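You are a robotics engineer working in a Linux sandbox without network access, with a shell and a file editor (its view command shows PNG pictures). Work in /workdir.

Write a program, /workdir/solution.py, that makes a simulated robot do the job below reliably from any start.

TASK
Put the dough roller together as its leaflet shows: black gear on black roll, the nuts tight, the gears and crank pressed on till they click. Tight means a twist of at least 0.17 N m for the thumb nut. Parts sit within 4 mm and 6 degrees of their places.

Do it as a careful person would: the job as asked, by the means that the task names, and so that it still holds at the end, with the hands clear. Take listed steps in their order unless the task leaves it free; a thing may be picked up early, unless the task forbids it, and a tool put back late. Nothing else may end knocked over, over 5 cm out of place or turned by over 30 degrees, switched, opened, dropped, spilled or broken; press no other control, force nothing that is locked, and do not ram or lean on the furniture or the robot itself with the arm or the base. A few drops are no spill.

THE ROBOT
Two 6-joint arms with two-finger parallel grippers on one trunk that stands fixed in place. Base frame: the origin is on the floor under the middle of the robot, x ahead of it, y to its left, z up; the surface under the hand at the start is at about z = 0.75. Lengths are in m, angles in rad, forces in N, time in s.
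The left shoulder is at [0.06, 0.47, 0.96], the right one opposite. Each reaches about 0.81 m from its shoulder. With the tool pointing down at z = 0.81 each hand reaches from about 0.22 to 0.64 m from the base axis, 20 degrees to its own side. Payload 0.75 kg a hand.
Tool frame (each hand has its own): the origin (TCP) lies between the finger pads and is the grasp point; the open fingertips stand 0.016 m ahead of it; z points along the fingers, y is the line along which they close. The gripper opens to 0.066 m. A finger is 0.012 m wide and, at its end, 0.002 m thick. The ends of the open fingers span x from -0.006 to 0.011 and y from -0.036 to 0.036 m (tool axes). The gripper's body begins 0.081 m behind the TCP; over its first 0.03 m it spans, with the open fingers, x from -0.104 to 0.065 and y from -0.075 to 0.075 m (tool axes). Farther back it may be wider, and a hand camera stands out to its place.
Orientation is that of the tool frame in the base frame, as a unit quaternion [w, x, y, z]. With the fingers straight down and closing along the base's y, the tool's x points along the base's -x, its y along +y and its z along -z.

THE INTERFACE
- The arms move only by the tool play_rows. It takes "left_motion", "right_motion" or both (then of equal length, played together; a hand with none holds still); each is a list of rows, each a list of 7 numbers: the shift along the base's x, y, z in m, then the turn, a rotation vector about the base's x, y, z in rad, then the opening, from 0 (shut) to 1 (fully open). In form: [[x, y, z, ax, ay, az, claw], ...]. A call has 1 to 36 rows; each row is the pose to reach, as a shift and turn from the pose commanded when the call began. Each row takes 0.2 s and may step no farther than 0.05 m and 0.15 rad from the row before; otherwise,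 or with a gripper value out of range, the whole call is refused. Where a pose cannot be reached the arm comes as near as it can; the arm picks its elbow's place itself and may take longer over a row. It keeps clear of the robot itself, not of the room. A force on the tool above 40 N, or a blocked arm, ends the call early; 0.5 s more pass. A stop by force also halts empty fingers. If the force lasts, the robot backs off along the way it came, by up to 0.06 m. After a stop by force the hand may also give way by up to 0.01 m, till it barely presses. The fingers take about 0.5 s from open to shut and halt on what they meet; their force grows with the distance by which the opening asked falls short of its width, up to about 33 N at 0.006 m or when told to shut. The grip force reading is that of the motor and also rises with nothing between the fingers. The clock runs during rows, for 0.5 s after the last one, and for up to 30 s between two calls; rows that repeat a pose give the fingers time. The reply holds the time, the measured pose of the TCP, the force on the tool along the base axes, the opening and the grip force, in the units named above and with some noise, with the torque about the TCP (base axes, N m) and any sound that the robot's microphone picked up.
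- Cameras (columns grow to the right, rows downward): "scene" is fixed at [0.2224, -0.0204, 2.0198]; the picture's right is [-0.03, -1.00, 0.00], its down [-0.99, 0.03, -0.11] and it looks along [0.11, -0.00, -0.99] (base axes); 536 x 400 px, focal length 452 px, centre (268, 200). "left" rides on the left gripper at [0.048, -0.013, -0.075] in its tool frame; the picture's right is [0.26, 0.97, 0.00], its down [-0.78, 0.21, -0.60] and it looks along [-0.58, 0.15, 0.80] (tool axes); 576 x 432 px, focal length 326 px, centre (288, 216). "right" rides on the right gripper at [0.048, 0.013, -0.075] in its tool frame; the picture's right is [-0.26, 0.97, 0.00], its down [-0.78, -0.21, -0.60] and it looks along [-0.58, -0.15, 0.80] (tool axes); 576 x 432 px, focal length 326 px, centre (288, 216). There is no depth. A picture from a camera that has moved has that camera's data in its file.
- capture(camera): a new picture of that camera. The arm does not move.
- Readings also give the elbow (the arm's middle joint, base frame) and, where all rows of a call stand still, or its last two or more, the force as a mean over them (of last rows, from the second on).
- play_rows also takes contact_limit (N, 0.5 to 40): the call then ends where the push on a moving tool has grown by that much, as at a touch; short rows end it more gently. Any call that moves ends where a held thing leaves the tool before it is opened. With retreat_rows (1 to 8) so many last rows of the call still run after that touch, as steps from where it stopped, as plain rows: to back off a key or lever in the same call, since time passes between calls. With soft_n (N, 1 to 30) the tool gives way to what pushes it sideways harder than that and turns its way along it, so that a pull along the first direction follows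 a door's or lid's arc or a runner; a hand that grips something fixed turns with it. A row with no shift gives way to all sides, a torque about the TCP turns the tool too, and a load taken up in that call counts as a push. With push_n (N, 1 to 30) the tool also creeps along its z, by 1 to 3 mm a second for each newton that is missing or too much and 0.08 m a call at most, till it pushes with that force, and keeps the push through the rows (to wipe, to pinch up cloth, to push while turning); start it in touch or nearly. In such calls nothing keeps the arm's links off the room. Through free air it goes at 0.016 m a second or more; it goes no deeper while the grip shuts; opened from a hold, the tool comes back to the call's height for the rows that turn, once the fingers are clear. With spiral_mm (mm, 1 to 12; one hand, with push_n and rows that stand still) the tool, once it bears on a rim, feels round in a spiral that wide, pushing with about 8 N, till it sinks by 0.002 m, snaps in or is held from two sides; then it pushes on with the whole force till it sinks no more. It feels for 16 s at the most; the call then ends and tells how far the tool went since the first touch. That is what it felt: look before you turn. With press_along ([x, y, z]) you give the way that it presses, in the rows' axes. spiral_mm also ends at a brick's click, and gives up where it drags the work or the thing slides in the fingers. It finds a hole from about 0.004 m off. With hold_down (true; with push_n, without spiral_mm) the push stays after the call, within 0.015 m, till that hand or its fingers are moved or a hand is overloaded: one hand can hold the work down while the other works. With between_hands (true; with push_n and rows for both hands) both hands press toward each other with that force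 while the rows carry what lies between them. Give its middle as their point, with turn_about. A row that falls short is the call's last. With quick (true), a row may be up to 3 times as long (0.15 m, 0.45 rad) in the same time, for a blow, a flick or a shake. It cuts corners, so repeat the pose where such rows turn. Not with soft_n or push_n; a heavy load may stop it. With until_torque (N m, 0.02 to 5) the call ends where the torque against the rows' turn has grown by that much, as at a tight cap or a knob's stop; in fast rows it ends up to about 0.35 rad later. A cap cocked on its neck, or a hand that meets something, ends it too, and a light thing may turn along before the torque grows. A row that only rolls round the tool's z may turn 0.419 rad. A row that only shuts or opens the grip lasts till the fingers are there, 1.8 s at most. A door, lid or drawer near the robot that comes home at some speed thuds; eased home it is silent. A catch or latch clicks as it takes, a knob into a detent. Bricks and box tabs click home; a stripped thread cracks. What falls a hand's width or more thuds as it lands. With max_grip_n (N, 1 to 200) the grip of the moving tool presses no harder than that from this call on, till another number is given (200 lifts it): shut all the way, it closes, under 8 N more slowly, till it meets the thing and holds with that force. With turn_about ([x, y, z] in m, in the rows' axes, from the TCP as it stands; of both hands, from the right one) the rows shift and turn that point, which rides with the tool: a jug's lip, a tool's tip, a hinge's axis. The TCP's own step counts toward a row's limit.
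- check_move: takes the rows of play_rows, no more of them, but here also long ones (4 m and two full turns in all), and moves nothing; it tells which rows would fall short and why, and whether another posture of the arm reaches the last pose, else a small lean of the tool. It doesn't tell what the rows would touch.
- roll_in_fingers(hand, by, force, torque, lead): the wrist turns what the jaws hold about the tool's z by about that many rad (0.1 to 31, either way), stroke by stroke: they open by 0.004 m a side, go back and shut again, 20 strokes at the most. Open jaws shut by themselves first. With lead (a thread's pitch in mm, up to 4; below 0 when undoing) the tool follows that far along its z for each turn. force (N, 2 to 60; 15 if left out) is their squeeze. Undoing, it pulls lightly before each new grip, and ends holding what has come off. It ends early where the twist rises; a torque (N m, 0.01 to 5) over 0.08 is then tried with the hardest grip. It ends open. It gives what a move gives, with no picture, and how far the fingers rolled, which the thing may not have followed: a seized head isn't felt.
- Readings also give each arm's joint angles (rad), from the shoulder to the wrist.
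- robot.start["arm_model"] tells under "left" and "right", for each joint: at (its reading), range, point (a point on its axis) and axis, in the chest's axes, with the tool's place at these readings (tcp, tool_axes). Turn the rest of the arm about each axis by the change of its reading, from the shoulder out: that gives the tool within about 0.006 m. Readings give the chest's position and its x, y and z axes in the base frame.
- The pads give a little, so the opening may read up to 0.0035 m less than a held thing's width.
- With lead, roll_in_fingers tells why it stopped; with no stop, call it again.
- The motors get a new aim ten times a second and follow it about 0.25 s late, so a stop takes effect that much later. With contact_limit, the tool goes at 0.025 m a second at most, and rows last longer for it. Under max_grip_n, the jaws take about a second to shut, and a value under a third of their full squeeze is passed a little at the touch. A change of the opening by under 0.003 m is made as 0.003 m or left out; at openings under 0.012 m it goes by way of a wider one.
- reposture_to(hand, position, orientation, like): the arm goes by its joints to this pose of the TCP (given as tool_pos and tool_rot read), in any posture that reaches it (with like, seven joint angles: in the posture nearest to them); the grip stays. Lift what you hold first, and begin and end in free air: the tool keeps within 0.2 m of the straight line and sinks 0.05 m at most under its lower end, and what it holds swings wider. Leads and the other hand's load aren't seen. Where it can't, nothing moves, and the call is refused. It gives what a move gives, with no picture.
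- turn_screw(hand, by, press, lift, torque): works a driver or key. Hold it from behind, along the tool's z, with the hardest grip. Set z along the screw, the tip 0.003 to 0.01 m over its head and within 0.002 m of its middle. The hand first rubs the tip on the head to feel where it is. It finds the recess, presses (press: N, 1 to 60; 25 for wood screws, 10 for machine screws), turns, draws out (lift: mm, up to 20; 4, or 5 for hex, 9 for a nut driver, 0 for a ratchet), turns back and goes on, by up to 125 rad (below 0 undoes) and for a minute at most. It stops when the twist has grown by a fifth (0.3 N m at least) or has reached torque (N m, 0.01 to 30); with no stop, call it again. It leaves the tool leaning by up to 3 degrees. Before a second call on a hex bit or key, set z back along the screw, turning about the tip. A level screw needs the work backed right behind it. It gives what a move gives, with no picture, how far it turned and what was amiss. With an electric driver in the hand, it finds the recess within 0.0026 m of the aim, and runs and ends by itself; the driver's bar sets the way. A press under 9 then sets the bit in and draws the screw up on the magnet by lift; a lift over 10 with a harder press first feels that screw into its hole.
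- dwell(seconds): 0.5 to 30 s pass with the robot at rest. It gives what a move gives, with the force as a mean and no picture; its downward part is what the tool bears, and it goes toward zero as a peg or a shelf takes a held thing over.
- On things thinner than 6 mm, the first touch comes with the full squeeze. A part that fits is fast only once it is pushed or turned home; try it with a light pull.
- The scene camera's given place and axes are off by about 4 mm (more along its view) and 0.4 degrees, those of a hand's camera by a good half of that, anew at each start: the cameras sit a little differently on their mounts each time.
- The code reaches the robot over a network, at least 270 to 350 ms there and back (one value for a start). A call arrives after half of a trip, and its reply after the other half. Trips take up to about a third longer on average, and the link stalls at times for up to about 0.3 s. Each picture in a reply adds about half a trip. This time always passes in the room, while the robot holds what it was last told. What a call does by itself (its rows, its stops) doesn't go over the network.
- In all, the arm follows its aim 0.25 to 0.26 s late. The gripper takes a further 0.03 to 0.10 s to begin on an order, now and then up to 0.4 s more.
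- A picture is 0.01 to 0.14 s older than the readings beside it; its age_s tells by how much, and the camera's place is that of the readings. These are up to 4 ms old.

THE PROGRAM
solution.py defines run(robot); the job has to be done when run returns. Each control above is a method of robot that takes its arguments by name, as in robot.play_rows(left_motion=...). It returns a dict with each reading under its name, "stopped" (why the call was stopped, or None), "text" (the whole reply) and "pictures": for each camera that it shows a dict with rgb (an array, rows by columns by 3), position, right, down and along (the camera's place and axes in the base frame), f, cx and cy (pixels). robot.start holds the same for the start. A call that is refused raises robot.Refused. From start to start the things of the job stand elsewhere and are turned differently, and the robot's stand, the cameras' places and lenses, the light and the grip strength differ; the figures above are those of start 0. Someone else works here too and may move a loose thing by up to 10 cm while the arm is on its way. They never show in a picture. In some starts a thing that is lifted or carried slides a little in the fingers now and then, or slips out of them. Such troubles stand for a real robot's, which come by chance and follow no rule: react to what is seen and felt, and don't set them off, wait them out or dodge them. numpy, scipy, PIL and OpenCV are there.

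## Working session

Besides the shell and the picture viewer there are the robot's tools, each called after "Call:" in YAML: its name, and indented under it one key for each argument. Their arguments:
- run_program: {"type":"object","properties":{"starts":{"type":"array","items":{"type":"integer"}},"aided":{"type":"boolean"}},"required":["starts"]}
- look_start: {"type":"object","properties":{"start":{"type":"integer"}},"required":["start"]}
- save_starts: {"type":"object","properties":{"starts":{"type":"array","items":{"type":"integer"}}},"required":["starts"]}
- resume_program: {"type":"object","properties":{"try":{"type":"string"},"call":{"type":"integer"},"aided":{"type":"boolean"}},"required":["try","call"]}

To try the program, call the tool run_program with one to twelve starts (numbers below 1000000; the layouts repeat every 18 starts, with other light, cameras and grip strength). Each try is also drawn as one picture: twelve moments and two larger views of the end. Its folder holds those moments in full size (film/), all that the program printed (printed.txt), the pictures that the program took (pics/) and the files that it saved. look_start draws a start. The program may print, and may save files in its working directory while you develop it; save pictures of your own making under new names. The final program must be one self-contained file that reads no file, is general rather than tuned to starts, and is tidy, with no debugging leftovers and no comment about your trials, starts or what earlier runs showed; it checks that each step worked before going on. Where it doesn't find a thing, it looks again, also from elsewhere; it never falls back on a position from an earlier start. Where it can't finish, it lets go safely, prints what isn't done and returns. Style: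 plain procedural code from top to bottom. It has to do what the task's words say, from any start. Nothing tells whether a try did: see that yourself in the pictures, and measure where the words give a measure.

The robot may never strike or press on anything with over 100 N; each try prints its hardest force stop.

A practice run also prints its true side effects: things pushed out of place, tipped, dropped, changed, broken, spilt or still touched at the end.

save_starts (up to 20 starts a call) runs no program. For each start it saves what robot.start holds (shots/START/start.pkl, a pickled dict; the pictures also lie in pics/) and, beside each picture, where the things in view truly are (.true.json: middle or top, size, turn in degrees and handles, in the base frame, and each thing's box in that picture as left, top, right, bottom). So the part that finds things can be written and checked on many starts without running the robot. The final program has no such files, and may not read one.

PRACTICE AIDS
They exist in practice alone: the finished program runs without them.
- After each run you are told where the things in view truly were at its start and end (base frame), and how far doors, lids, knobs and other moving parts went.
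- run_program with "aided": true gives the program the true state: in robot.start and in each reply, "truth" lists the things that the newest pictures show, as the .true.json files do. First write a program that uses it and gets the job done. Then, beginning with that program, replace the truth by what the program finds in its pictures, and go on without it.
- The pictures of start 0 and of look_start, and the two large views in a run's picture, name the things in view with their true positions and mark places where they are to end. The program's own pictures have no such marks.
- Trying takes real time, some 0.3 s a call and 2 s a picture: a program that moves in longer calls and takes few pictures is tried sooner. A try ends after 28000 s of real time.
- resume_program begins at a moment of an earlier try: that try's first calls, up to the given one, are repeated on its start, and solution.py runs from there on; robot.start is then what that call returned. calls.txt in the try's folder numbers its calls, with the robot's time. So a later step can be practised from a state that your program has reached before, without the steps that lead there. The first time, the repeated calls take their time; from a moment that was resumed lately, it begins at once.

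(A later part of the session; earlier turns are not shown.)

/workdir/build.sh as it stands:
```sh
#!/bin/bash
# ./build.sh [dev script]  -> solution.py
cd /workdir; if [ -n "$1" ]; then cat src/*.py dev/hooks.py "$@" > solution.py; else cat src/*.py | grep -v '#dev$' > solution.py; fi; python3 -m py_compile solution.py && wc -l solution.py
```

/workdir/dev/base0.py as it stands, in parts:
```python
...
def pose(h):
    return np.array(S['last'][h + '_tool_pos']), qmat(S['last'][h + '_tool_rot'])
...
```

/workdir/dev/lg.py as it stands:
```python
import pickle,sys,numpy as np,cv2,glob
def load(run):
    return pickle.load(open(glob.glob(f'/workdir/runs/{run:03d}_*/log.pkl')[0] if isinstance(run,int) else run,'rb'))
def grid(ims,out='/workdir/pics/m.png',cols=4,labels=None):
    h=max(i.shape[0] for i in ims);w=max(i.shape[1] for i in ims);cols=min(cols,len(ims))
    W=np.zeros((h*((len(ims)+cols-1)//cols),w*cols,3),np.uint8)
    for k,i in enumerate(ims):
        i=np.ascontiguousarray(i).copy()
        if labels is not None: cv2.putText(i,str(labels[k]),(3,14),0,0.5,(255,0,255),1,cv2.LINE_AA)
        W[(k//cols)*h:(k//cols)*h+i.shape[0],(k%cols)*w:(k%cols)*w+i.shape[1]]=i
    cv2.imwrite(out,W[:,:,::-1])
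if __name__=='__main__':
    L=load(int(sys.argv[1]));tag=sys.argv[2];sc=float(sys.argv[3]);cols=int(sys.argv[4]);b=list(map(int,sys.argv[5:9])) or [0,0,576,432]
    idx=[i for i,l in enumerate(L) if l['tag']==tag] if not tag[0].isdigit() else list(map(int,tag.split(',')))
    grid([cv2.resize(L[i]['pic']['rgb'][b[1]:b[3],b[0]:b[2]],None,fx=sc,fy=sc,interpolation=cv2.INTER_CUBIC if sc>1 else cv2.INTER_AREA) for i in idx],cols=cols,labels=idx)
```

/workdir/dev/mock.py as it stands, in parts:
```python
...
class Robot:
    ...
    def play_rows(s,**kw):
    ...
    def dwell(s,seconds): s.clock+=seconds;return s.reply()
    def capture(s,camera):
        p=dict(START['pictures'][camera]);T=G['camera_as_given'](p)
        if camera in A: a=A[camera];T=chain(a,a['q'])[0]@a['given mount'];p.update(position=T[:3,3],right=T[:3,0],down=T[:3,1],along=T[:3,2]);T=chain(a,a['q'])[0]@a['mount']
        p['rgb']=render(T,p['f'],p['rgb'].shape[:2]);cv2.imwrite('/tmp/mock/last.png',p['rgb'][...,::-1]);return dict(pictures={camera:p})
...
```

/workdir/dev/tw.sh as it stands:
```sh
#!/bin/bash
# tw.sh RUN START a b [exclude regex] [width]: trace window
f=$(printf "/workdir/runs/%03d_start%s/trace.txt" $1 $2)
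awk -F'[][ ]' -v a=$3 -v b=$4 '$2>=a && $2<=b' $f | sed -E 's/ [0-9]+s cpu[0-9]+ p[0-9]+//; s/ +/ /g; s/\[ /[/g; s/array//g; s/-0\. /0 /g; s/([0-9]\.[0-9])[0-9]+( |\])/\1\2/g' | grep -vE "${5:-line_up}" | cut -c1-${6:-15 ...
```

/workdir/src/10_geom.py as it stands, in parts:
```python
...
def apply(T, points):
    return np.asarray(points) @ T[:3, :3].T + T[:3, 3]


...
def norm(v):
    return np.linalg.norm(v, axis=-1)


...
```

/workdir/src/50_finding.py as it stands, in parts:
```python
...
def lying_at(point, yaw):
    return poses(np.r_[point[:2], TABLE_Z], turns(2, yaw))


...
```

Call:
resume_program:
  try: "037_start1028"
  call: 1056
  aided: true

```text
start 1028: the program ran to its end; ended at 2224 s after 15 calls; force stops 0; side effects: ro gear is still touched; picture: runs/039_start1028/film.png
truly, at the start (base frame, m): roller frame middle [0.462, 0.05, 0.807], turned -88.0 degrees; flour catcher middle [0.623, -0.127, 0.764], turned -14.0 degrees; finger guard middle [0.671, 0.253, 0.752], turned -99.0 degrees; feed chute middle [0.563, 0.331, 0.803], turned -87.0 degrees; bearing block middle [0.303, -0.22, 0.771], turned -153.0 degrees; clamp bar middle [0.399, -0.25, 0.768], turned -73.0 degrees; bearing block middle [0.304, -0.066, 0.763], turned -55.0 degrees; clamp bar middle [0.373, -0.356, 0.768], turned -90.0 degrees; drive roll middle [0.315, 0.316, 0.779], turned -176.0 degrees; idler roll middle [0.376, 0.334, 0.779], turned -176.0 degrees; gear cover middle [0.293, -0.457, 0.814], turned 155.0 degrees; thumb nut middle [0.466, -0.372, 0.766], turned 117.0 degrees; thumb nut middle [0.403, -0.546, 0.758], turned -1.0 degrees; thumb nut middle [0.663, -0.441, 0.758], turned -162.0 degrees; thumb nut middle [0.407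, -0.133, 0.758], turned -23.0 degrees; white roll gear middle [0.444, -0.415, 0.775], turned -180.0 degrees
truly, at the end (base frame, m): roller frame middle [0.403, 0.009, 0.807], turned -91.0 degrees; flour catcher middle [0.403, 0.007, 0.771], turned -91.0 degrees; finger guard middle [0.671, 0.253, 0.752], turned -99.0 degrees; feed chute middle [0.563, 0.331, 0.803], turned -87.0 degrees; bearing block middle [0.402, -0.06, 0.829], turned -91.0 degrees; clamp bar middle [0.404, 0.079, 0.852], turned -91.0 degrees; bearing block middle [0.404, 0.079, 0.829], turned 89.0 degrees; clamp bar middle [0.402, -0.06, 0.852], turned 89.0 degrees; drive roll middle [0.387, -0.018, 0.834], turned -1.0 degrees; idler roll middle [0.419, -0.001, 0.834], turned -1.0 degrees; gear cover middle [0.294, -0.456, 0.814], turned 155.0 degrees; thumb nut middle [0.36, 0.08, 0.858], turned 106.0 degrees; thumb nut middle [0.446, -0.062, 0.858], turned -66.0 degrees; thumb nut middle [0.448, 0.078, 0.858], turned 145.0 degrees; thumb nut middle [0.358, -0.06, 0.858], turned -6.0 degrees; white roll gear middle [0.444, -0.413, 0.775], turned -178.0 degrees
start 2207.4 [0.4502, -0.4376, 0.8106] 0.029 [[0.293, -0.457, 0.814]] []
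scene None None None [[0.293, -0.457, 0.814]] []
down 2209.1 [0.4516, -0.4364, 0.8106] 0.029 [[0.293, -0.457, 0.814]] []
down 2210.1 [0.4535, -0.4338, 0.8071] 0.029 [[0.293, -0.457, 0.814]] []
down 2211.1 [0.4532, -0.431, 0.8016] 0.029 [[0.293, -0.457, 0.814]] []
down 2212.1 [0.4521, -0.429, 0.7962] 0.029 [[0.293, -0.457, 0.814]] []
down 2213.1 [0.452, -0.4266, 0.7906] 0.029 [[0.293, -0.457, 0.814]] []
down 2214.2 [0.4511, -0.4261, 0.788] 0.029 [[0.293, -0.457, 0.814]] []
down 2215.2 [0.4509, -0.4258, 0.7876] 0.029 [[0.293, -0.457, 0.814]] []
down 2216.2 [0.4509, -0.4258, 0.7875] 0.029 [[0.293, -0.457, 0.814]] []
down 2217.2 [0.4509, -0.4258, 0.7875] 0.029 [[0.293, -0.457, 0.814]] []
shut 2218.5 [0.4503, -0.4256, 0.7875] 0.0257 [[0.292, -0.456, 0.814]] []
shut 2219.7 [0.4499, -0.4254, 0.7874] 0.0232 [[0.294, -0.456, 0.814]] []
shut 2220.7 [0.4499, -0.4254, 0.7874] 0.023 [[0.294, -0.456, 0.814]] []
dwell 2223.5 [0.4498, -0.4252, 0.7877] 0.023 [[0.294, -0.456, 0.814]] []
scene None None None [[0.294, -0.456, 0.814]] []
```

```bash
cd /workdir && cat > solution.py <<'E'
import numpy as np
def run(robot):
    def tell(tag, r):
        print(tag, r.get('clock'), r.get('right_tool_pos'), r.get('right_gripper_width'), [t['centre'] for t in r.get('truth', []) if 'cover' in t['name']], [l for l in r['text'].split('\n') if 'heard' in l])
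        return r
    r = tell('start', robot.start)
    robot.capture(camera='scene')
    claw = r['right_gripper_width'] / 0.066
    for k in range(4):
        r = tell('dwell', robot.dwell(seconds=3))
    goal = np.array([0.4509, -0.4256, 0.7882])
    for k in range(4):
        d = goal - r['right_tool_pos']; d *= min(1, 0.015 / np.linalg.norm(d))
        r = tell('down', robot.play_rows(right_motion=[list(map(float, d)) + [0, 0, 0, claw]]))
    for w in (0.025, 0.029, 0):
        r = tell('shut', robot.play_rows(right_motion=[[0, 0, 0, 0, 0, 0, w / 0.066]]))
    tell('dwell', robot.dwell(seconds=2))
E
```

```text
(no output)
```

Call:
resume_program:
  try: "037_start1028"
  call: 1056
  aided: true

```text
start 1028: the program ran to its end; ended at 2235 s after 13 calls; force stops 0; side effects: ro right is still touched; ro gear is still touched; picture: runs/040_start1028/film.png
truly, at the start (base frame, m): roller frame middle [0.462, 0.05, 0.807], turned -88.0 degrees; flour catcher middle [0.623, -0.127, 0.764], turned -14.0 degrees; finger guard middle [0.671, 0.253, 0.752], turned -99.0 degrees; feed chute middle [0.563, 0.331, 0.803], turned -87.0 degrees; bearing block middle [0.303, -0.22, 0.771], turned -153.0 degrees; clamp bar middle [0.399, -0.25, 0.768], turned -73.0 degrees; bearing block middle [0.304, -0.066, 0.763], turned -55.0 degrees; clamp bar middle [0.373, -0.356, 0.768], turned -90.0 degrees; drive roll middle [0.315, 0.316, 0.779], turned -176.0 degrees; idler roll middle [0.376, 0.334, 0.779], turned -176.0 degrees; gear cover middle [0.293, -0.457, 0.814], turned 155.0 degrees; thumb nut middle [0.466, -0.372, 0.766], turned 117.0 degrees; thumb nut middle [0.403, -0.546, 0.758], turned -1.0 degrees; thumb nut middle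 [0.663, -0.441, 0.758], turned -162.0 degrees; thumb nut middle [0.407, -0.133, 0.758], turned -23.0 degrees; white roll gear middle [0.444, -0.415, 0.775], turned -180.0 degrees
truly, at the end (base frame, m): roller frame middle [0.403, 0.009, 0.807], turned -91.0 degrees; flour catcher middle [0.403, 0.007, 0.771], turned -91.0 degrees; finger guard middle [0.671, 0.253, 0.752], turned -99.0 degrees; feed chute middle [0.563, 0.331, 0.803], turned -87.0 degrees; bearing block middle [0.402, -0.06, 0.829], turned -91.0 degrees; clamp bar middle [0.404, 0.079, 0.852], turned -91.0 degrees; bearing block middle [0.404, 0.079, 0.829], turned 89.0 degrees; clamp bar middle [0.402, -0.06, 0.852], turned 89.0 degrees; drive roll middle [0.387, -0.018, 0.834], turned -1.0 degrees; idler roll middle [0.419, -0.001, 0.834], turned -1.0 degrees; gear cover middle [0.294, -0.456, 0.814], turned 155.0 degrees; thumb nut middle [0.36, 0.08, 0.858], turned 106.0 degrees; thumb nut middle [0.446, -0.062, 0.858], turned -66.0 degrees; thumb nut middle [0.448, 0.078, 0.858], turned 145.0 degrees; thumb nut middle [0.358, -0.06, 0.858], turned -6.0 degrees; white roll gear middle [0.448, -0.409, 0.775], turned -177.0 degrees
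start 2207.4 [0.4502, -0.4375, 0.8108] 0.029 [[0.293, -0.457, 0.814]] []
dwell 2211.8 [0.4502, -0.4375, 0.8109] 0.029 [[0.293, -0.457, 0.814]] []
dwell 2215.7 [0.4502, -0.4374, 0.811] 0.029 [[0.293, -0.457, 0.814]] []
dwell 2219.5 [0.4502, -0.4374, 0.811] 0.029 [[0.293, -0.457, 0.814]] []
dwell 2223.3 [0.4501, -0.4374, 0.811] 0.029 [[0.293, -0.457, 0.814]] []
down 2224.3 [0.4538, -0.4322, 0.8047] 0.029 [[0.293, -0.457, 0.814]] []
down 2225.3 [0.4519, -0.427, 0.7916] 0.029 [[0.293, -0.457, 0.814]] []
down 2226.4 [0.4514, -0.4255, 0.7882] 0.0288 [[0.293, -0.457, 0.814]] []
down 2227.4 [0.4514, -0.4254, 0.7881] 0.029 [[0.293, -0.457, 0.814]] []
shut 2228.9 [0.4514, -0.4255, 0.7881] 0.0253 [[0.293, -0.456, 0.814]] []
shut 2230.4 [0.4511, -0.4255, 0.7879] 0.0293 [[0.293, -0.456, 0.814]] []
shut 2231.7 [0.4513, -0.4252, 0.7878] 0.0185 [[0.294, -0.456, 0.814]] []
dwell 2234.5 [0.4512, -0.4252, 0.7878] 0.0185 [[0.294, -0.456, 0.814]] []
```

```bash
cd /workdir && ./build.sh >/dev/null; grep -n "gear board\|'cover'" -A3 src/20_parts.py | cut -c1-260; ls shots | tr '\n' ' '; cat dev/sim.py | head -60; sed -n '20,75p' src/50_finding.py; grep -n "def settled" -B12 -A14 src/50_finding.py
```

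```text
61:    define('cover', cover + mirrored([box(-15.7, 15.7, 36.5, 39, 0, 94)], 1), 'red', 2.5, rests=(EZ, EX, -EX, EY, -EY), tilts=(12,))
62-
63-    define('crank', [rod(0, 9.6, 10.5, 54, (0, -52)), rod(0, 9.9, 0, 20.5), box(5, 9.5, -7, 7, -58, 0)], ['black', 'steel', 'steel'], 1.5,
64-           holes=[(0, 5.2, 20.5, (0, 0), 1), (0, 5.2, 0, (0, 0), -1)], rests=(EY, -EY), tilts=(12, 24))
--
82:    define('gear board', [box(-169.2, 169.2, -164.1, 164.1, 0, 8)] + cradles, 'wood', 5, yaw_step=2)
83-    define('leaflet', [prism(0, [(0, 0), (175, 0), (151, 264.5)], -211.7, 211.7)], 'white', 8, yaw_step=2)
84-
85-
0 1 10 11 12 13 14 15 16 17 2 3 4 5 6 7 8 9 # offline dry run of the top level with mocked motion: sim.py starts...
exec(open('dev/y3.py').read().split('\nif __name__')[0])
NZ=np.random.default_rng();NOW=dict(calls=0);OUT=[]
def keep(**k): pass
def state(): return None
def inspect(t): pass
def pin(h): return [p['point'] is h['grasp']['point'] for p in PINCHES[h['nm']]].index(True)
def lean(h): return f"{np.degrees(np.arccos(min(1,-h['tool'][2,2]))):.0f}"
def pick(t,h):
    h['nm']=t['shape']['name'];OUT.append(f"{h['nm'][:5]}.{h['arm']['hand'][0]}{pin(h)}:{lean(h)}");h['arm']['held']=t;t['grasp']=h['grasp'];t.pop('way',None)
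def set_down(arm,h):
    t=arm['held'];arm['held']=None;t['T']=h['T'];OUT[-1]+=f">{lean(h)}v"
def mount(arm,h,step):
    t=arm['held'];arm['held']=None;t['T']=h['T'];OUT[-1]+=f">{lean(h)}";step['thing']=t
    if step['name']=='nut' and not is_along_stud(h['grasp']): t['started']=True;t['T']=shifted(t['T'],0.0057*EZ);t['way']=-0.029*EZ;OUT[-1]+='s'
    else: step['done']=True;t['state']='fixed';t['started']=False
def push_free(t):
    t0=time.time();b=best_stroke(t);d=difference(b['track'][-1],t['T'])
    OUT.append(f"{'DRAG' if b['force'].any() else 'PUSH'}({t['shape']['name']} {(d[:2]*1000).round()} {d[5]*57:.0f}deg dbt{b['doubt']:.1f} {time.time()-t0:.0f}s)");T=b['track'][-1]
    if not b['force'].any(): T=nudged(T,np.r_[NZ.normal(0,0.005,2),0,0,0,d[5]*NZ.uniform(-0.3,0.3)],apply(T,t['shape']['middle']))
    P=apply(T,cloud_of(t['shape']))
    t['T']=flatten(t['shape'],T if heights_of(P).min()>-0.003 else b['track'][-1])
def flatten(sh,T):
    c=apply(T,sh['corners'])
    if np.ptp(floor_under(c))==0:
        r=sh['rests'][np.argmax(sh['rests']@T[2,:3])];T=nudged(T,np.r_[0,0,0,np.cross(T[:3,:3]@r,EZ)],apply(T,sh['middle']));c=apply(T,sh['corners']);T=shifted(T,-EZ*(c[:,2]-floor_under(c)).min())
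    return settled(sh,T)
def drag(holds,place): move_frame(place);OUT.append('FRAME')
def refit_frame(): pass
def recover(): pass
def trouble(): return sys.exc_info()[1]
def note(*a):
    if a[0]=='  strokes' and not OUT[-1].startswith('['): OUT.append(f'[{a[1]} c{a[2]} g{a[3]}]')
    if a[0]=='SETBACK': OUT.append(f'!!{a[1]}')
    if a[0]=='PLAN' and a[2]>7: OUT.append(f'${a[2]}')
def take_stock(*a): pass
def look_round(*a): return []
def dry(s,names=None):
    enter_state(ready(s,'surveyed'));OUT.clear();OUT.append('');t0=time.time()
    for st in STEPS: st['thing']=None;st['done']=False
    for a in ARMS.values(): a['held']=None
    for t in THINGS: t.pop('setbacks',None)
    keep_trying(bring_frame_near, lambda: norm(working_place()[:3, 3] - frame_pose()[:3, 3]) < 0.009, 12)
    for name in dict.fromkeys(step['name'] for step in STEPS):
        steps=[st for st in STEPS if st['name']==name]
        if names is None or name in names:
            if not keep_trying(lambda: work_on([st for st in steps if not st['done']]), lambda: all(st['done'] for st in steps), 18+3*len(steps)): OUT.append('GIVEN UP')
        for st in steps:
            for t in [t for t in things_named(name) if t['state']=='loose'][:int(not st['done'])]: t['T']=frame_pose()@st['T'];t['state']='fixed';st['thing']=t;st['done']=True
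    print(s,f'({time.time()-t0:.0f}s)',' '.join(OUT),flush=True)
if __name__=='__main__':
    names=[a for a in sys.argv[1:] if not a.isdigit()] or None
    for s in [int(a) for a in sys.argv[1:] if a.isdigit()]: dry(s,names)


def middle_of(thing):
    return apply(thing['T'], thing['shape']['middle'])


def lying_at(point, yaw):
    return poses(np.r_[point[:2], TABLE_Z], turns(2, yaw))


def floor_under(points, inset=0.0):
    """The height of the table, a board or the frame's base under each point. With an inset, the boards' rims don't count."""
    height = np.full(np.shape(points)[:-1], TABLE_Z)
    for thing in things_named('rack board', 'gear board', 'frame'):
        corner = thing['shape']['solids'][0].max((0, 1))
        height[np.all(np.abs(apply(inv(thing['T']), points)[..., :2]) < corner[:2] - inset, -1)] = TABLE_Z + corner[2]
    return height


def heights_of(points):
    """How high the points of a lying thing are over what it lies on. One that seems to cut into a board's rim lies beside it."""
    heights = points[:, 2] - floor_under(points)
    return np.where(heights < -0.003, points[:, 2] - floor_under(points, 0.004), heights)


def upright_turn(up):
    """The turn that brings this direction of a shape upward."""
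    axis = np.cross(up, EZ)
    return turn(unit(axis + 1e-9 * EX) * np.arctan2(norm(axis), up @ EZ))


def resting_turns(shape):
    """All the ways in which a loose thing may be turned."""
    ups = []
    for rest in shape['rests']:
        for tilt in np.radians((0,) + shape['tilts']):
            for a in np.linspace(0, 2 * np.pi, 1 if tilt == 0 else 8, endpoint=False):
                up = upright_turn(rest).T @ (np.sin(tilt) * np.cos(a), np.sin(tilt) * np.sin(a), np.cos(tilt))
                axis = shape['round_about']
                gaps = [norm(up - u) if axis is None else abs(np.arccos(up @ axis * 0.9999) - np.arccos(u @ axis * 0.9999)) for u in ups]
                gaps += [norm(up * (-1, -1, 1) - u) for u in ups if shape['twofold']]
                if min(gaps, default=1) > 0.7 * np.radians(shape['tilts'][0]):
                    ups.append(up)
    yaws = turns(2, np.radians(np.arange(0, 360, shape['yaw_step'])))
    return np.concatenate([yaws @ upright_turn(up) for up in ups])


def resting_poses(shape, turned, eye, spot, floor):
    """The shape turned in these ways, resting on the floor, with its middle on the line from the eye to the spot."""
    heights = floor - ((shape['corners'] - shape['middle']) @ turned[:, 2].T).min(0)
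    middles = eye + (spot - eye) * ((heights - eye[2]) / (spot[2] - eye[2]))[:, None]
    return poses(middles - turned @ shape['middle'], turned)


def lies_flat(shape, T):
    along = None if shape['round_about'] is None else T[2, :3] @ shape['round_about']
67-def resting_poses(shape, turned, eye, spot, floor):
68-    """The shape turned in these ways, resting on the floor, with its middle on the line from the eye to the spot."""
69-    heights = floor - ((shape['corners'] - shape['middle']) @ turned[:, 2].T).min(0)
70-    middles = eye + (spot - eye) * ((heights - eye[2]) / (spot[2] - eye[2]))[:, None]
71-    return poses(middles - turned @ shape['middle'], turned)
72-
73-
74-def lies_flat(shape, T):
75-    along = None if shape['round_about'] is None else T[2, :3] @ shape['round_about']
76-    return np.max(shape['rests'] @ T[2, :3]) > 0.99999 or (along is not None and abs(along) < 0.002)
77-
78-
79:def settled(shape, T):
80-    """The pose put right by what is known of lying things: they touch what they lie on, and mostly lie flat."""
81-    rest = shape['rests'][np.argmax(shape['rests'] @ T[2, :3])]
82-    if shape['round_about'] is not None and abs(T[2, :3] @ shape['round_about']) < 0.7:
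83-        rest = unit(T[2, :3] * (1 - shape['round_about']))
84-    points = np.vstack([shape['corners'], shape['edge']])
85-    if rest @ T[2, :3] > np.cos(0.09) and np.ptp(apply(T, points)[:, 2] - heights_of(apply(T, points))) < 0.001:
86-        T = nudged(T, np.r_[0, 0, 0, np.cross(T[:3, :3] @ rest, EZ)], apply(T, shape['middle']))
87-    height = heights_of(apply(T, points)).min()
88-    return shifted(T, -height * EZ) if -0.005 < height < 0.003 else T
89-
90-
91-def unexplained(view, colour, known):
92-    """Where the picture shows this colour (for steel: sharp edges) outside the things already known."""
93-    image, free = view['image'], without_leaflet(view)['free']
```

```bash
cd /workdir && cat dev/y3.py | head -30; ls dev/*.pkl | head -50; sed -n 58,61p src/20_parts.py | cut -c1-250
```

```text
exec(open('dev/lib.py').read());LOUD[0]=0
def ready(s,tag='ready'):
    for run in (21,20,19) if s<18 else (26,25,32,33,34,35):
        try: L=[l for l in stream(run,s) if l.get('tag')==tag]
        except (IndexError,FileNotFoundError): continue
        if L: return L[0]
if __name__=='__main__':
  ims=[]
  for s in range(18):
    l=ready(s,'surveyed');enter_state(l);out=f'{s:2d}'
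    for nm in ('guard','chute'):
        for t in things_named(nm):
            c=middle_of(t);r=c-ARMS['left']['shoulder'];x=t['T'][:3,0]
            out+=f" | {nm} {(c*1000).round()} d {norm(r[:2]):.2f} up {t['T'][2,:3].round(1)} x-to-radial {np.degrees(np.arccos(abs(unit(r[:2])@unit(x[:2])))):.0f}"
    print(out)
    im=np.full((300,420,3),255,np.uint8);f=lambda p:np.c_[(0.72-p[:,1])*300,(1.02-p[:,0])*330].astype(int)
    for t in THINGS:
        col={'guard':(0,160,255),'chute':(255,0,0),'frame':(120,120,0),'nut':(0,0,0),'block':(0,200,200),'cover':(0,0,255)}.get(t['shape']['name'],(150,150,150))
        P=f(apply(t['T'],t['shape']['corners']));cv2.polylines(im,[cv2.convexHull(P)],True,col,1)
        if 'board' in t['shape']['name']:
            for so in t['shape']['solids'][1:]: cv2.polylines(im,[cv2.convexHull(f(apply(t['T'],so.reshape(-1,3))))],True,col,1)
    for a in ARMS.values():
        for r in (0.555,0.7): cv2.polylines(im,[f(a['shoulder'][:2]+circle(r,sides=90))],True,(200,230,200),1)
    cv2.line(im,*[tuple(int(v) for v in p) for p in f(np.array([[TABLE['near'],TABLE['right']],[TABLE['near'],TABLE['right']+1.2]]))],(0,0,0))
    cv2.putText(im,str(s),(5,20),0,0.6,(0,0,0),2);ims.append(im[20:290])
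  cv2.imwrite('pics/m.png',np.vstack([np.hstack((ims+[ims[0]*0]*2)[k:k+4]) for k in range(0,20,4)]))
dev/boards.pkl
dev/cal0.pkl
dev/cal1.pkl
dev/cal2.pkl
dev/cal3.pkl
dev/cal4.pkl
dev/cal5.pkl
dev/cal6.pkl
dev/cal7.pkl
dev/cal8.pkl
dev/f1.pkl
dev/f3.pkl
dev/f5.pkl
dev/p7.pkl
dev/things0.pkl
dev/things1.pkl
dev/things2.pkl
dev/things3.pkl
dev/things4.pkl
dev/things5.pkl
dev/things6.pkl
dev/things7.pkl
dev/things8.pkl

    cover = [box(-15.7, 15.7, -39, 39, 94, 96.5), box(-9, 11, -5.7, 5.7, 96.5, 113), box(13.2, 15.7, -36.5, -23.3, 0, 94),
             box(13.2, 15.7, -8.2, 36.5, 0, 94), box(13.2, 15.7, -23.3, -8.2, 79.5, 94)]
    define('cover', cover + mirrored([box(-15.7, 15.7, 36.5, 39, 0, 94)], 1), 'red', 2.5, rests=(EZ, EX, -EX, EY, -EY), tilts=(12,))
```

```bash
cd /workdir && cat > dev/k2.py <<'E'
import sys,json; sys.path.insert(0,'/workdir/dev')
exec(open('/workdir/dev/lib.py').read())
for s in range(18):
    tr=json.load(open(glob.glob(f'/workdir/shots/{s}/**/*scene*.true.json',recursive=True)[0]))
    tr=tr if isinstance(tr,list) else tr['things']
    g=[t for t in tr if 'white' in t['name']];c=[t for t in tr if 'cover' in t['name']]
    if s==0: print(c)
    if not g or not c: print(s,'?');continue
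    g,c=g[0],c[0];key=[k for k in c if 'turn' in k or 'yaw' in k][0]
    yaw=np.radians(g[key]+90);B=lying_at(np.array(g['centre']),yaw)@pose((-0.069-0.0121,0.005,0))
    p=apply(inv(B),np.array(c['centre']))*1000
    print(s,c['centre'],c[key],'in board',p.round(),'edge margins',(169.2-abs(p[0])).round(),(164.1-abs(p[1])).round())
E
python3 dev/k2.py; ls shots/2 shots/2/* | head
```

```text
[{'name': 'gear cover', 'centre': [0.592, -0.579, 0.766], 'size': [0.032, 0.078, 0.113], 'yaw': -127.0, 'tilt': 90, 'foot_top_z': [0.75, 0.781], 'box': [436, 95, 480, 127]}]
0 [0.592, -0.579, 0.766] -127.0 in board [250. 142.  16.] edge margins -81.0 22.0
1 [0.554, -0.582, 0.806] 93.0 in board [253.   4.  56.] edge margins -84.0 160.0
2 [0.293, -0.457, 0.814] 155.0 in board [ 123. -156.   64.] edge margins 46.0 8.0
3 [0.589, -0.437, 0.814] 172.0 in board [140.  66.  64.] edge margins 29.0 98.0
4 [0.685, -0.594, 0.806] -176.0 in board [215. 235.  56.] edge margins -46.0 -71.0
5 [0.491, -0.609, 0.806] 89.0 in board [259. -32.  56.] edge margins -89.0 132.0
6 [0.569, -0.453, 0.814] -5.0 in board [124.  69.  64.] edge margins 45.0 95.0
7 [0.44, -0.181, 0.814] -10.0 in board [-148.  -10.   64.] edge margins 21.0 154.0
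8 [0.717, -0.415, 0.806] -101.0 in board [ 86. 267.  56.] edge margins 83.0 -103.0
9 [0.571, -0.525, 0.814] -163.0 in board [146.  71.  64.] edge margins 23.0 93.0
10 [0.509, -0.267, 0.814] 147.0 in board [-112.    9.   64.] edge margins 57.0 155.0
11 [0.738, -0.296, 0.806] 7.0 in board [-33. 288.  56.] edge margins 136.0 -124.0
12 [0.801, -0.405, 0.806] 131.0 in board [ 81. 243.  56.] edge margins 88.0 -79.0
13 [0.689, -0.451, 0.814] 104.0 in board [122. 139.  64.] edge margins 47.0 25.0
14 [0.398, -0.682, 0.806] 112.0 in board [253. -52.  56.] edge margins -84.0 112.0
15 [0.565, -0.674, 0.806] 49.0 in board [254. 118.  56.] edge margins -85.0 46.0
16 [0.396, -0.556, 0.806] 125.0 in board [227. -54.  56.] edge margins -58.0 110.0
17 [0.732, -0.51, 0.766] -78.0 in board [ 81. 232.  16.] edge margins 88.0 -68.0
shots/2/start.pkl

shots/2:
pics
start.pkl

shots/2/pics:
000_left.json
000_left.png
000_left.true.json
```

```bash
cd /workdir && dev/tw.sh 37 1033 385 500 "line_up" 230 | head -70
```

```text
[390] at grasp [7.4 11.2 20.1 ] 
[391] grip 0.0 of 26.0
[394] SETBACK the fingers missed the block
[398] inspect block 0.6 at [507. 514. 761.] up [1. 0 -0.] err [-8. 4. 0.] tilt 90
[398] PLAN block 4.4 left [0. 0. 13.] [0. -0.7 -0.7] [0.6 -0.3 -0.7] None
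[401] sight 0.5 403 [-0.0 -1.5 -0.6]
[403] sight 0.5 398 [-0.4 -1.5 -0.1]
[407] at grasp [-0.8 0.0 0.3] 
[408] grip 25.2 of 26.0
[410] held 0.6 0.6 [223] 1 [0.4 0.1 -0.4 -0.1 0 -0.0] [0.4 0.1 -0.5 -0.4 0.0 0.0] 25.2
[414] held 0.6 0.6 [221] 1 [0.6 0.0 -0.8 -0.1 0.1 0 ] [0.6 0.0 -0.9 -0.4 0.2 0.0] 25.2
[416] down 0.0 [1.9 0.2 2.0]
[425] inspect block 0.7 at [508. 532. 784.] up [0 -1. 0.] err [-9. 4. -1.] tilt 90
[425] PLAN block 0.5 left [0. 0. 18.] [-0.3 -0.6 -0.7] [0.7 -0.0 -0.7] [-70.1 0. ]
[428] sight 0.5 427 [1.1 0.0 -0.3]
[430] sight 0.5 426 [1.1 0.1 -0.4]
[431] at grasp [0.7 -0.4 -0.1] 
[432] grip 22.7 of 23.0
[434] held 0.4 0.5 [280] 11 [0.2 0.1 -0.1 -0.0 0.2 0.1] [0.2 0.1 -0.1 -0.1 0.2 0.2] 22.7
[436] held 0.6 0.5 [279] 1 [0.2 0.0 -0.2 -0.0 0.4 -0.0] [0.8 0.0 -0.3 0. 1.6 -0.2] 22.7
[436] frame 0.1 0.3 [111] [5.8 15.5 0.1 0.3 -0.0 -3.5]
[438] held 0.6 0.5 [278] 1 [0.2 0.0 -0.2 -0.0 0.4 -0.0] [0.8 0.0 -0.3 0.0 1.7 -0.3] 22.7
[438] frame 0.1 0.1 [62] [-0.2 2.2 -0.8 0.1 0.0 0.1]
[445] held 0.6 0.5 [278] 1 [0.2 0.0 -0.2 -0.0 0.3 0. ] [0.8 -0.0 -0.3 0.1 1.5 -0.2] 22.7
[445] frame 0.3 0.6 [500 500] [0.2 13.0 0.3 0.4 -0.1 4. ]
[445] FRAME MOVED
[445] second look 0.6 0.6 [278 224] [0.7 0.8] [-0.8 -0.5 -1. 0.4 0.5 -0.2 ] [-0.8 -0.3 -0.9 0.7 0.4 -0.3] at [406. 85. 891.] up [0.0 0 1. ] err [-1. 5. -1.] tilt 0
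[446] held 0.6 0.5 [279] 1 [0.2 0.0 -0.2 -0.0 0.3 0 ] [0.7 -0.0 -0.3 0.0 1.4 -0.2] 22.7
[448] held 0.6 0.5 [279] 1 [0.1 0.0 -0.1 0. 0.3 -0.0] [0.7 -0.0 -0.3 0.1 1.5 -0.3] 22.7
[449] held 0.6 0.5 [278] 1 [0.1 0.0 -0.1 0. 0.3 -0.0] [0.8 -0.0 -0.3 0.1 1.6 -0.2] 22.7
[454] held 0.6 0.6 [265] 1 [0.1 0.0 -0.0 0.0 0.2 -0.0] [0.2 0.0 -0.1 0.0 0.3 -0.0] 22.7
[463] feel (-1.2 0.1 24.0) (-0.7 -0.4 19.6) (-0.5 0.1 16.9) (-0.6 -0.1 13.2) (-0.8 -0.3 8.9) (-1.1 -0.9 4.9) (-0.6 -0.1 3.3) (-0.6 -0.4 0.1) (-0.4 0.1 -0.8)
[464] held 0.4 0.4 [179] 17 [0.0 0.2 0.2 -0.0 0.0 0.1] [0.7 0.4 -1.3 -0.4 5.8 0.0] 22.7
[464] entry block 0 -1.0 seen (-0.6 0.5 -1.0) of 3.0
[470] frame 0.7 0.7 [268 473] [-0.4 -0.6 -0.1 -0.1 0.1 0.3]
[470] seat 0.6 0.6 [301 392] [0.3 0.5 -0.0 -0.0 -0.0 0.0] truth (([1.1, 0.8, 0 ]), 0, None)
[470] STEP block done
[474] inspect idler roll 0.6 at [370. 353. 778.] up [0 0.2 0.9] err [-7. 3. -1.] tilt 90
[474] PLAN idler roll 0.3 left [3. 0. 0.] [-0.0 0 -1. ] [0.2 0.0 -0.9] [0. 15.5]
[476] sight 0.7 113 [-0.0 -0.4 -0.5]
[478] sight 0.7 115 [-0.1 0.0 0.0]
[480] at grasp [-1.0 -0.4 -0.1] 
[481] grip 29.1 of 30.0
[483] held 0.7 0.7 [95] 1 [0.8 0.2 -0.0 0 0.2 -0.1] [1.9 0.0 0.0 0 -1.1 -0.0] 29.1
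[485] held 0.7 0.7 [95] 1 [0.7 0.1 0.2 0 0.0 -0.1] [0.7 0.1 0.1 0 0.1 -0.1] 29.1
[485] frame 0.5 0.4 [137] [0.0 0.0 0.0 0.1 0.1 0.2]
[494] held 0.7 0.7 [94] 1 [0.8 0.1 0.1 0 0.1 -0.1] [0.8 0.0 -0.1 0 0.4 -0.2] 29.1
[494] frame 0.5 0.4 [129] [0.1 -0.5 -0.1 -0.1 0.1 0.2 ]
```

```bash
cd /workdir && dev/tw.sh 37 1033 800 975 "line_up\|stroke\|twist\|play_rows" 210 | head -80
```

```text
[800] held 0.3 0.4 [121] 1 [-0.3 0.0 -1.0 0.0 -0.0 0 ] [-0.1 -0.1 -1.3 0.5 0.1 -0.0] 22.4
[800] frame 0.6 0.6 [500] [1.3 2.6 0.6 -0.0 0.1 0.4]
[807] held 0.4 0.4 [121] 1 [-0.4 0.0 -0.8 0.0 -0.0 0. ] [0.5 -0.5 -2.1 2.3 0.6 -0.2 ] 22.4
[807] frame 0.6 0.6 [211 339] [1.3 -0.2 0.5 -0.1 0.0 0.3]
[807] frame 0.6 0.6 [500] [1.2 2.5 0.6 0.0 0.1 0.4]
[807] second look 0.5 0.5 [52 58] [0.6 0.5] [0.3 0.6 1. 0.3 -0.5 0 ] [0.4 1.0 1. 0.5 -0.6 0 ] at [452. -41. 884.] up [-0.0 0.0 1. ] err [1. 3. -0.] tilt 4
[808] held 0.4 0.4 [121] 1 [-0.4 0.0 -0.9 0.0 -0.0 0. ] [0.2 -0.4 -1.9 1.8 0.4 -0.1] 22.4
[808] frame 0.6 0.6 [500] [1.2 2.5 0.6 0.0 0.1 0.4]
[817] line_up 7 2.37
[818] held 0.4 0.3 [121] 1 [-0.5 0.0 -0.7 0.0 -0.0 0 ] [-0.0 -0.2 -1.6 1.3 -0.2 -0.0] 22.4
[818] frame 0.6 0.6 [500] [2.8 -1.3 2.1 0.2 0.0 0.0]
[820] line_up 1 0.25
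[821] held 0.3 0.3 [121] 11 [-0.8 0.0 -0.8 -0.0 -0.0 0. ] [-1.9 -0.0 -0.6 -0.3 -3.4 0.2] 22.1
[821] frame 0.6 0.6 [500] [0.8 2.5 0.6 0.1 0.2 0.3]
[830] line_up 7 1.93
[838] feel (-0.6 0.9 14.1) (-1.3 1.5 13.2) R(-0.7 -0.0 13.3) (-1.5 0.9 13.1) R(1.2 1.6 14.7) (-1.3 1.2 15.3) R(2.1 2.8 18.0) (-1.8 0.3 16.9)
[839] held 0.3 0.3 [121] 1 [-0.6 0.0 -0.9 0 0.0 0 ] [0.1 -0.1 -2.1 0.6 0.5 -0.0] 22.1
[839] frame 0.6 0.6 [500] [0.9 2.7 0.5 0.0 0.1 0.3]
[839] entry nut 2 17.0 seen (-1.5 0.5 16.9) of 9.0
[841] held 0.4 0.4 [121] 1 [-0.5 -0.0 -1.1 0.0 0. 0 ] [0.1 -0.5 -2.1 2.0 0.6 -0.1] 22.1
[841] frame 0.6 0.6 [500] [1.1 2.9 0.4 0.0 0.1 0.3]
[848] line_up 6 0.47
[849] held 0.3 0.4 [121] 1 [-0.8 0.0 -0.8 -0.0 -0.0 0. ] [-0.6 0.1 -1.4 -0.2 -0.5 0.0] 22.1
[849] frame 0.6 0.7 [500] [1.2 2.7 0.5 0.1 0.2 0.4]
[857] line_up 7 1.63
[868] feel (-0.4 -1.7 19.1) (-0.2 -0.1 15.3) (-0.1 -0.4 13.3) (-0.1 -0.3 10.3) (-0.3 0.1 10.8) R(-0.1 2.0 14.0) (-0.4 1.2 13.7) R(1.2 2.2 16.7) (-0.0 1.2 15.7) R(2.1 2.9 17.7) (-0.6 1.2 17.1)
[869] held 0.4 0.4 [121] 1 [-0.4 -0.0 -1.2 0.0 0.0 0 ] [0.5 -0.3 -2.6 1.6 0.7 -0.1] 22.1
[869] frame 0.6 0.6 [500] [1.1 2.7 0.9 0.1 0.2 0.3 ]
[869] entry nut 3 17.5 seen (0.8 3.6 17.2) of 9.0
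[871] held 0.4 0.3 [121] 1 [-0.7 0.0 -0.9 -0.0 -0.0 0. ] [-0.0 -0.4 -2.0 1.6 0.0 -0.1] 22.1
[871] frame 0.7 0.6 [500] [0.7 2.4 0.6 0.0 0.2 0.4]
[880] line_up 7 0.72
[881] held 0.3 0.3 [120] 1 [-0.7 -0.0 -0.8 0.0 0. 0 ] [0.1 -0.4 -1.9 1.8 0.6 -0.1] 22.1
[881] frame 0.6 0.6 [500] [1.0 2.6 0.6 0.0 0.1 0.4]
[889] line_up 7 1.28
[906] feel (-1.4 0.5 18.4) R(-0.4 1.7 23.3) (0.7 0.4 18.6) (-0.1 0.4 14.1) (-0.2 0.6 13.0) R(0.9 2.6 14.8) (0.4 1.0 12.7) (-0.1 1.3 13.0) R(0.4 1.6 16.4) (-0.1 1.4 15.4) R(-0.1 2.5 19.8) (-0.1 0.1 16.0) (-0.5 0
[907] held 0.3 0.4 [120] 1 [-0.8 0. -1.0 -0.0 -0.0 0. ] [0.1 -0.6 -2.2 2.4 0.4 -0.2 ] 22.1
[907] frame 0.7 0.7 [500] [0.4 3.1 0.9 0.1 0.2 0.4]
[907] entry nut 4 14.7 seen (-2.4 3.3 14.6) of 9.0
[909] held 0.4 0.4 [121] 1 [-0.9 -0.0 -0.8 -0.0 -0.0 0. ] [-1.7 0.2 -0.7 -1.1 -2.2 0.2] 22.1
[909] frame 0.6 0.6 [500] [0.9 2.7 0.8 0.0 0.1 0.4]
[920] held 0.4 0.4 [121] 1 [-0.7 -0.0 -1.1 -0.0 -0.0 0. ] [-0.1 -0.5 -2.0 1.9 0.0 -0.1] 22.1
[920] frame 0.6 0.6 [370 422] [1.3 0.8 0.1 0.0 0.0 0.4]
[920] frame 0.6 0.6 [500] [0.9 2.5 0.5 0.0 0.1 0.4 ]
[920] second look 0.5 0.5 [70 91] [0.5 0.5] [0.2 0. -1.5 -0.4 -0.1 0 ] [0.3 0.3 -1.7 -0.2 -0.0 0 ] at [450. -40. 877.] up [0.0 0. 1. ] err [2. 3. -3.] tilt 5
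[921] held 0.4 0.4 [121] 1 [-0.9 0.0 -0.8 -0.0 -0.0 0.0] [-0.0 -0.8 -2.0 2.8 0.3 -0.2] 22.1
[921] frame 0.6 0.6 [500] [0.8 2.5 0.2 0.0 0.1 0.3]
[929] line_up 7 0.71
[942] feel (0.1 -0.1 11.9) (-0.8 0.3 14.0) R(0.2 1.5 17.7) (0.7 0.8 12.8) (0.2 0.4 11.9) R(0.3 2.3 14.9) (-0.5 1.6 13.4) (-0.3 1.6 13.8) R(-0.2 2.8 19.0) (-0.8 0.6 17.4) (-1.6 1.1 15.5) (-1.1 0.7 12.3) (-2.1 2.
[943] held 0.3 0.3 [121] 11 [-0.9 -0.0 -0.5 -0.0 0.0 0 ] [-0.0 -0.0 -0.8 0.2 2.8 -0.2 ] 22.1
[943] frame 0.6 0.6 [500] [0.5 2.3 0.0 0.0 0.2 0.3]
[943] entry nut 5 15.8 seen (-4.0 0.9 16.1) of 9.0
[945] held 0.3 0.3 [120] 1 [-0.9 -0.0 -0.5 -0.0 0.0 0 ] [0.3 0.0 -1.1 0.0 3.1 -0.2 ] 22.1
[945] frame 0.6 0.6 [500] [0.6 2.6 1.0 0.0 0.1 0.4]
[950] line_up 4 0.38
[951] held 0.3 0.3 [121] 1 [-0.8 -0.0 -0.6 0.0 0.0 0 ] [1.0 -0.5 -2.0 2.0 3.5 -0.3] 22.1
[951] frame 0.6 0.6 [500] [-0.0 2.0 2.0 0.0 0.3 0.3]
[957] line_up 5 0.42
[969] feel (-1.4 -0.4 11.6) (-1.3 2.9 17.8) R(0.3 0.9 14.0) (-1.3 0.4 12.2) (-1.7 1.5 10.8) (-2.3 1.0 10.5) R(1.0 3.4 17.0) (-0.9 1.4 19.5) R(-0.7 2.3 25.6) (-1.5 0.8 17.8) (-0.0 0.8 13.0) (-1.6 2.4 23.9)
[970] held 0.2 0.3 [122] 17 [-1.9 -0.0 -1.6 -0.0 -0.0 0. ] [-0.2 -0.2 -3.3 -0.6 5.6 -0.0] 22.1
[970] frame 0.6 0.6 [500] [3.3 -0.9 3.1 0.2 0.0 0.1]
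[970] entry nut 6 27.5 seen (-3.7 -1.5 26.4) of 9.0
[971] SETBACK the nut does not go in
[973] held 0.4 0.4 [131] 1 [0.0 0.0 -0.0 -0.0 0.0 0. ] [0.2 -0.0 -0.1 0.0 0.7 -0.0] 22.1
[975] down 0.0 [0.6 1.8 5.7]
```

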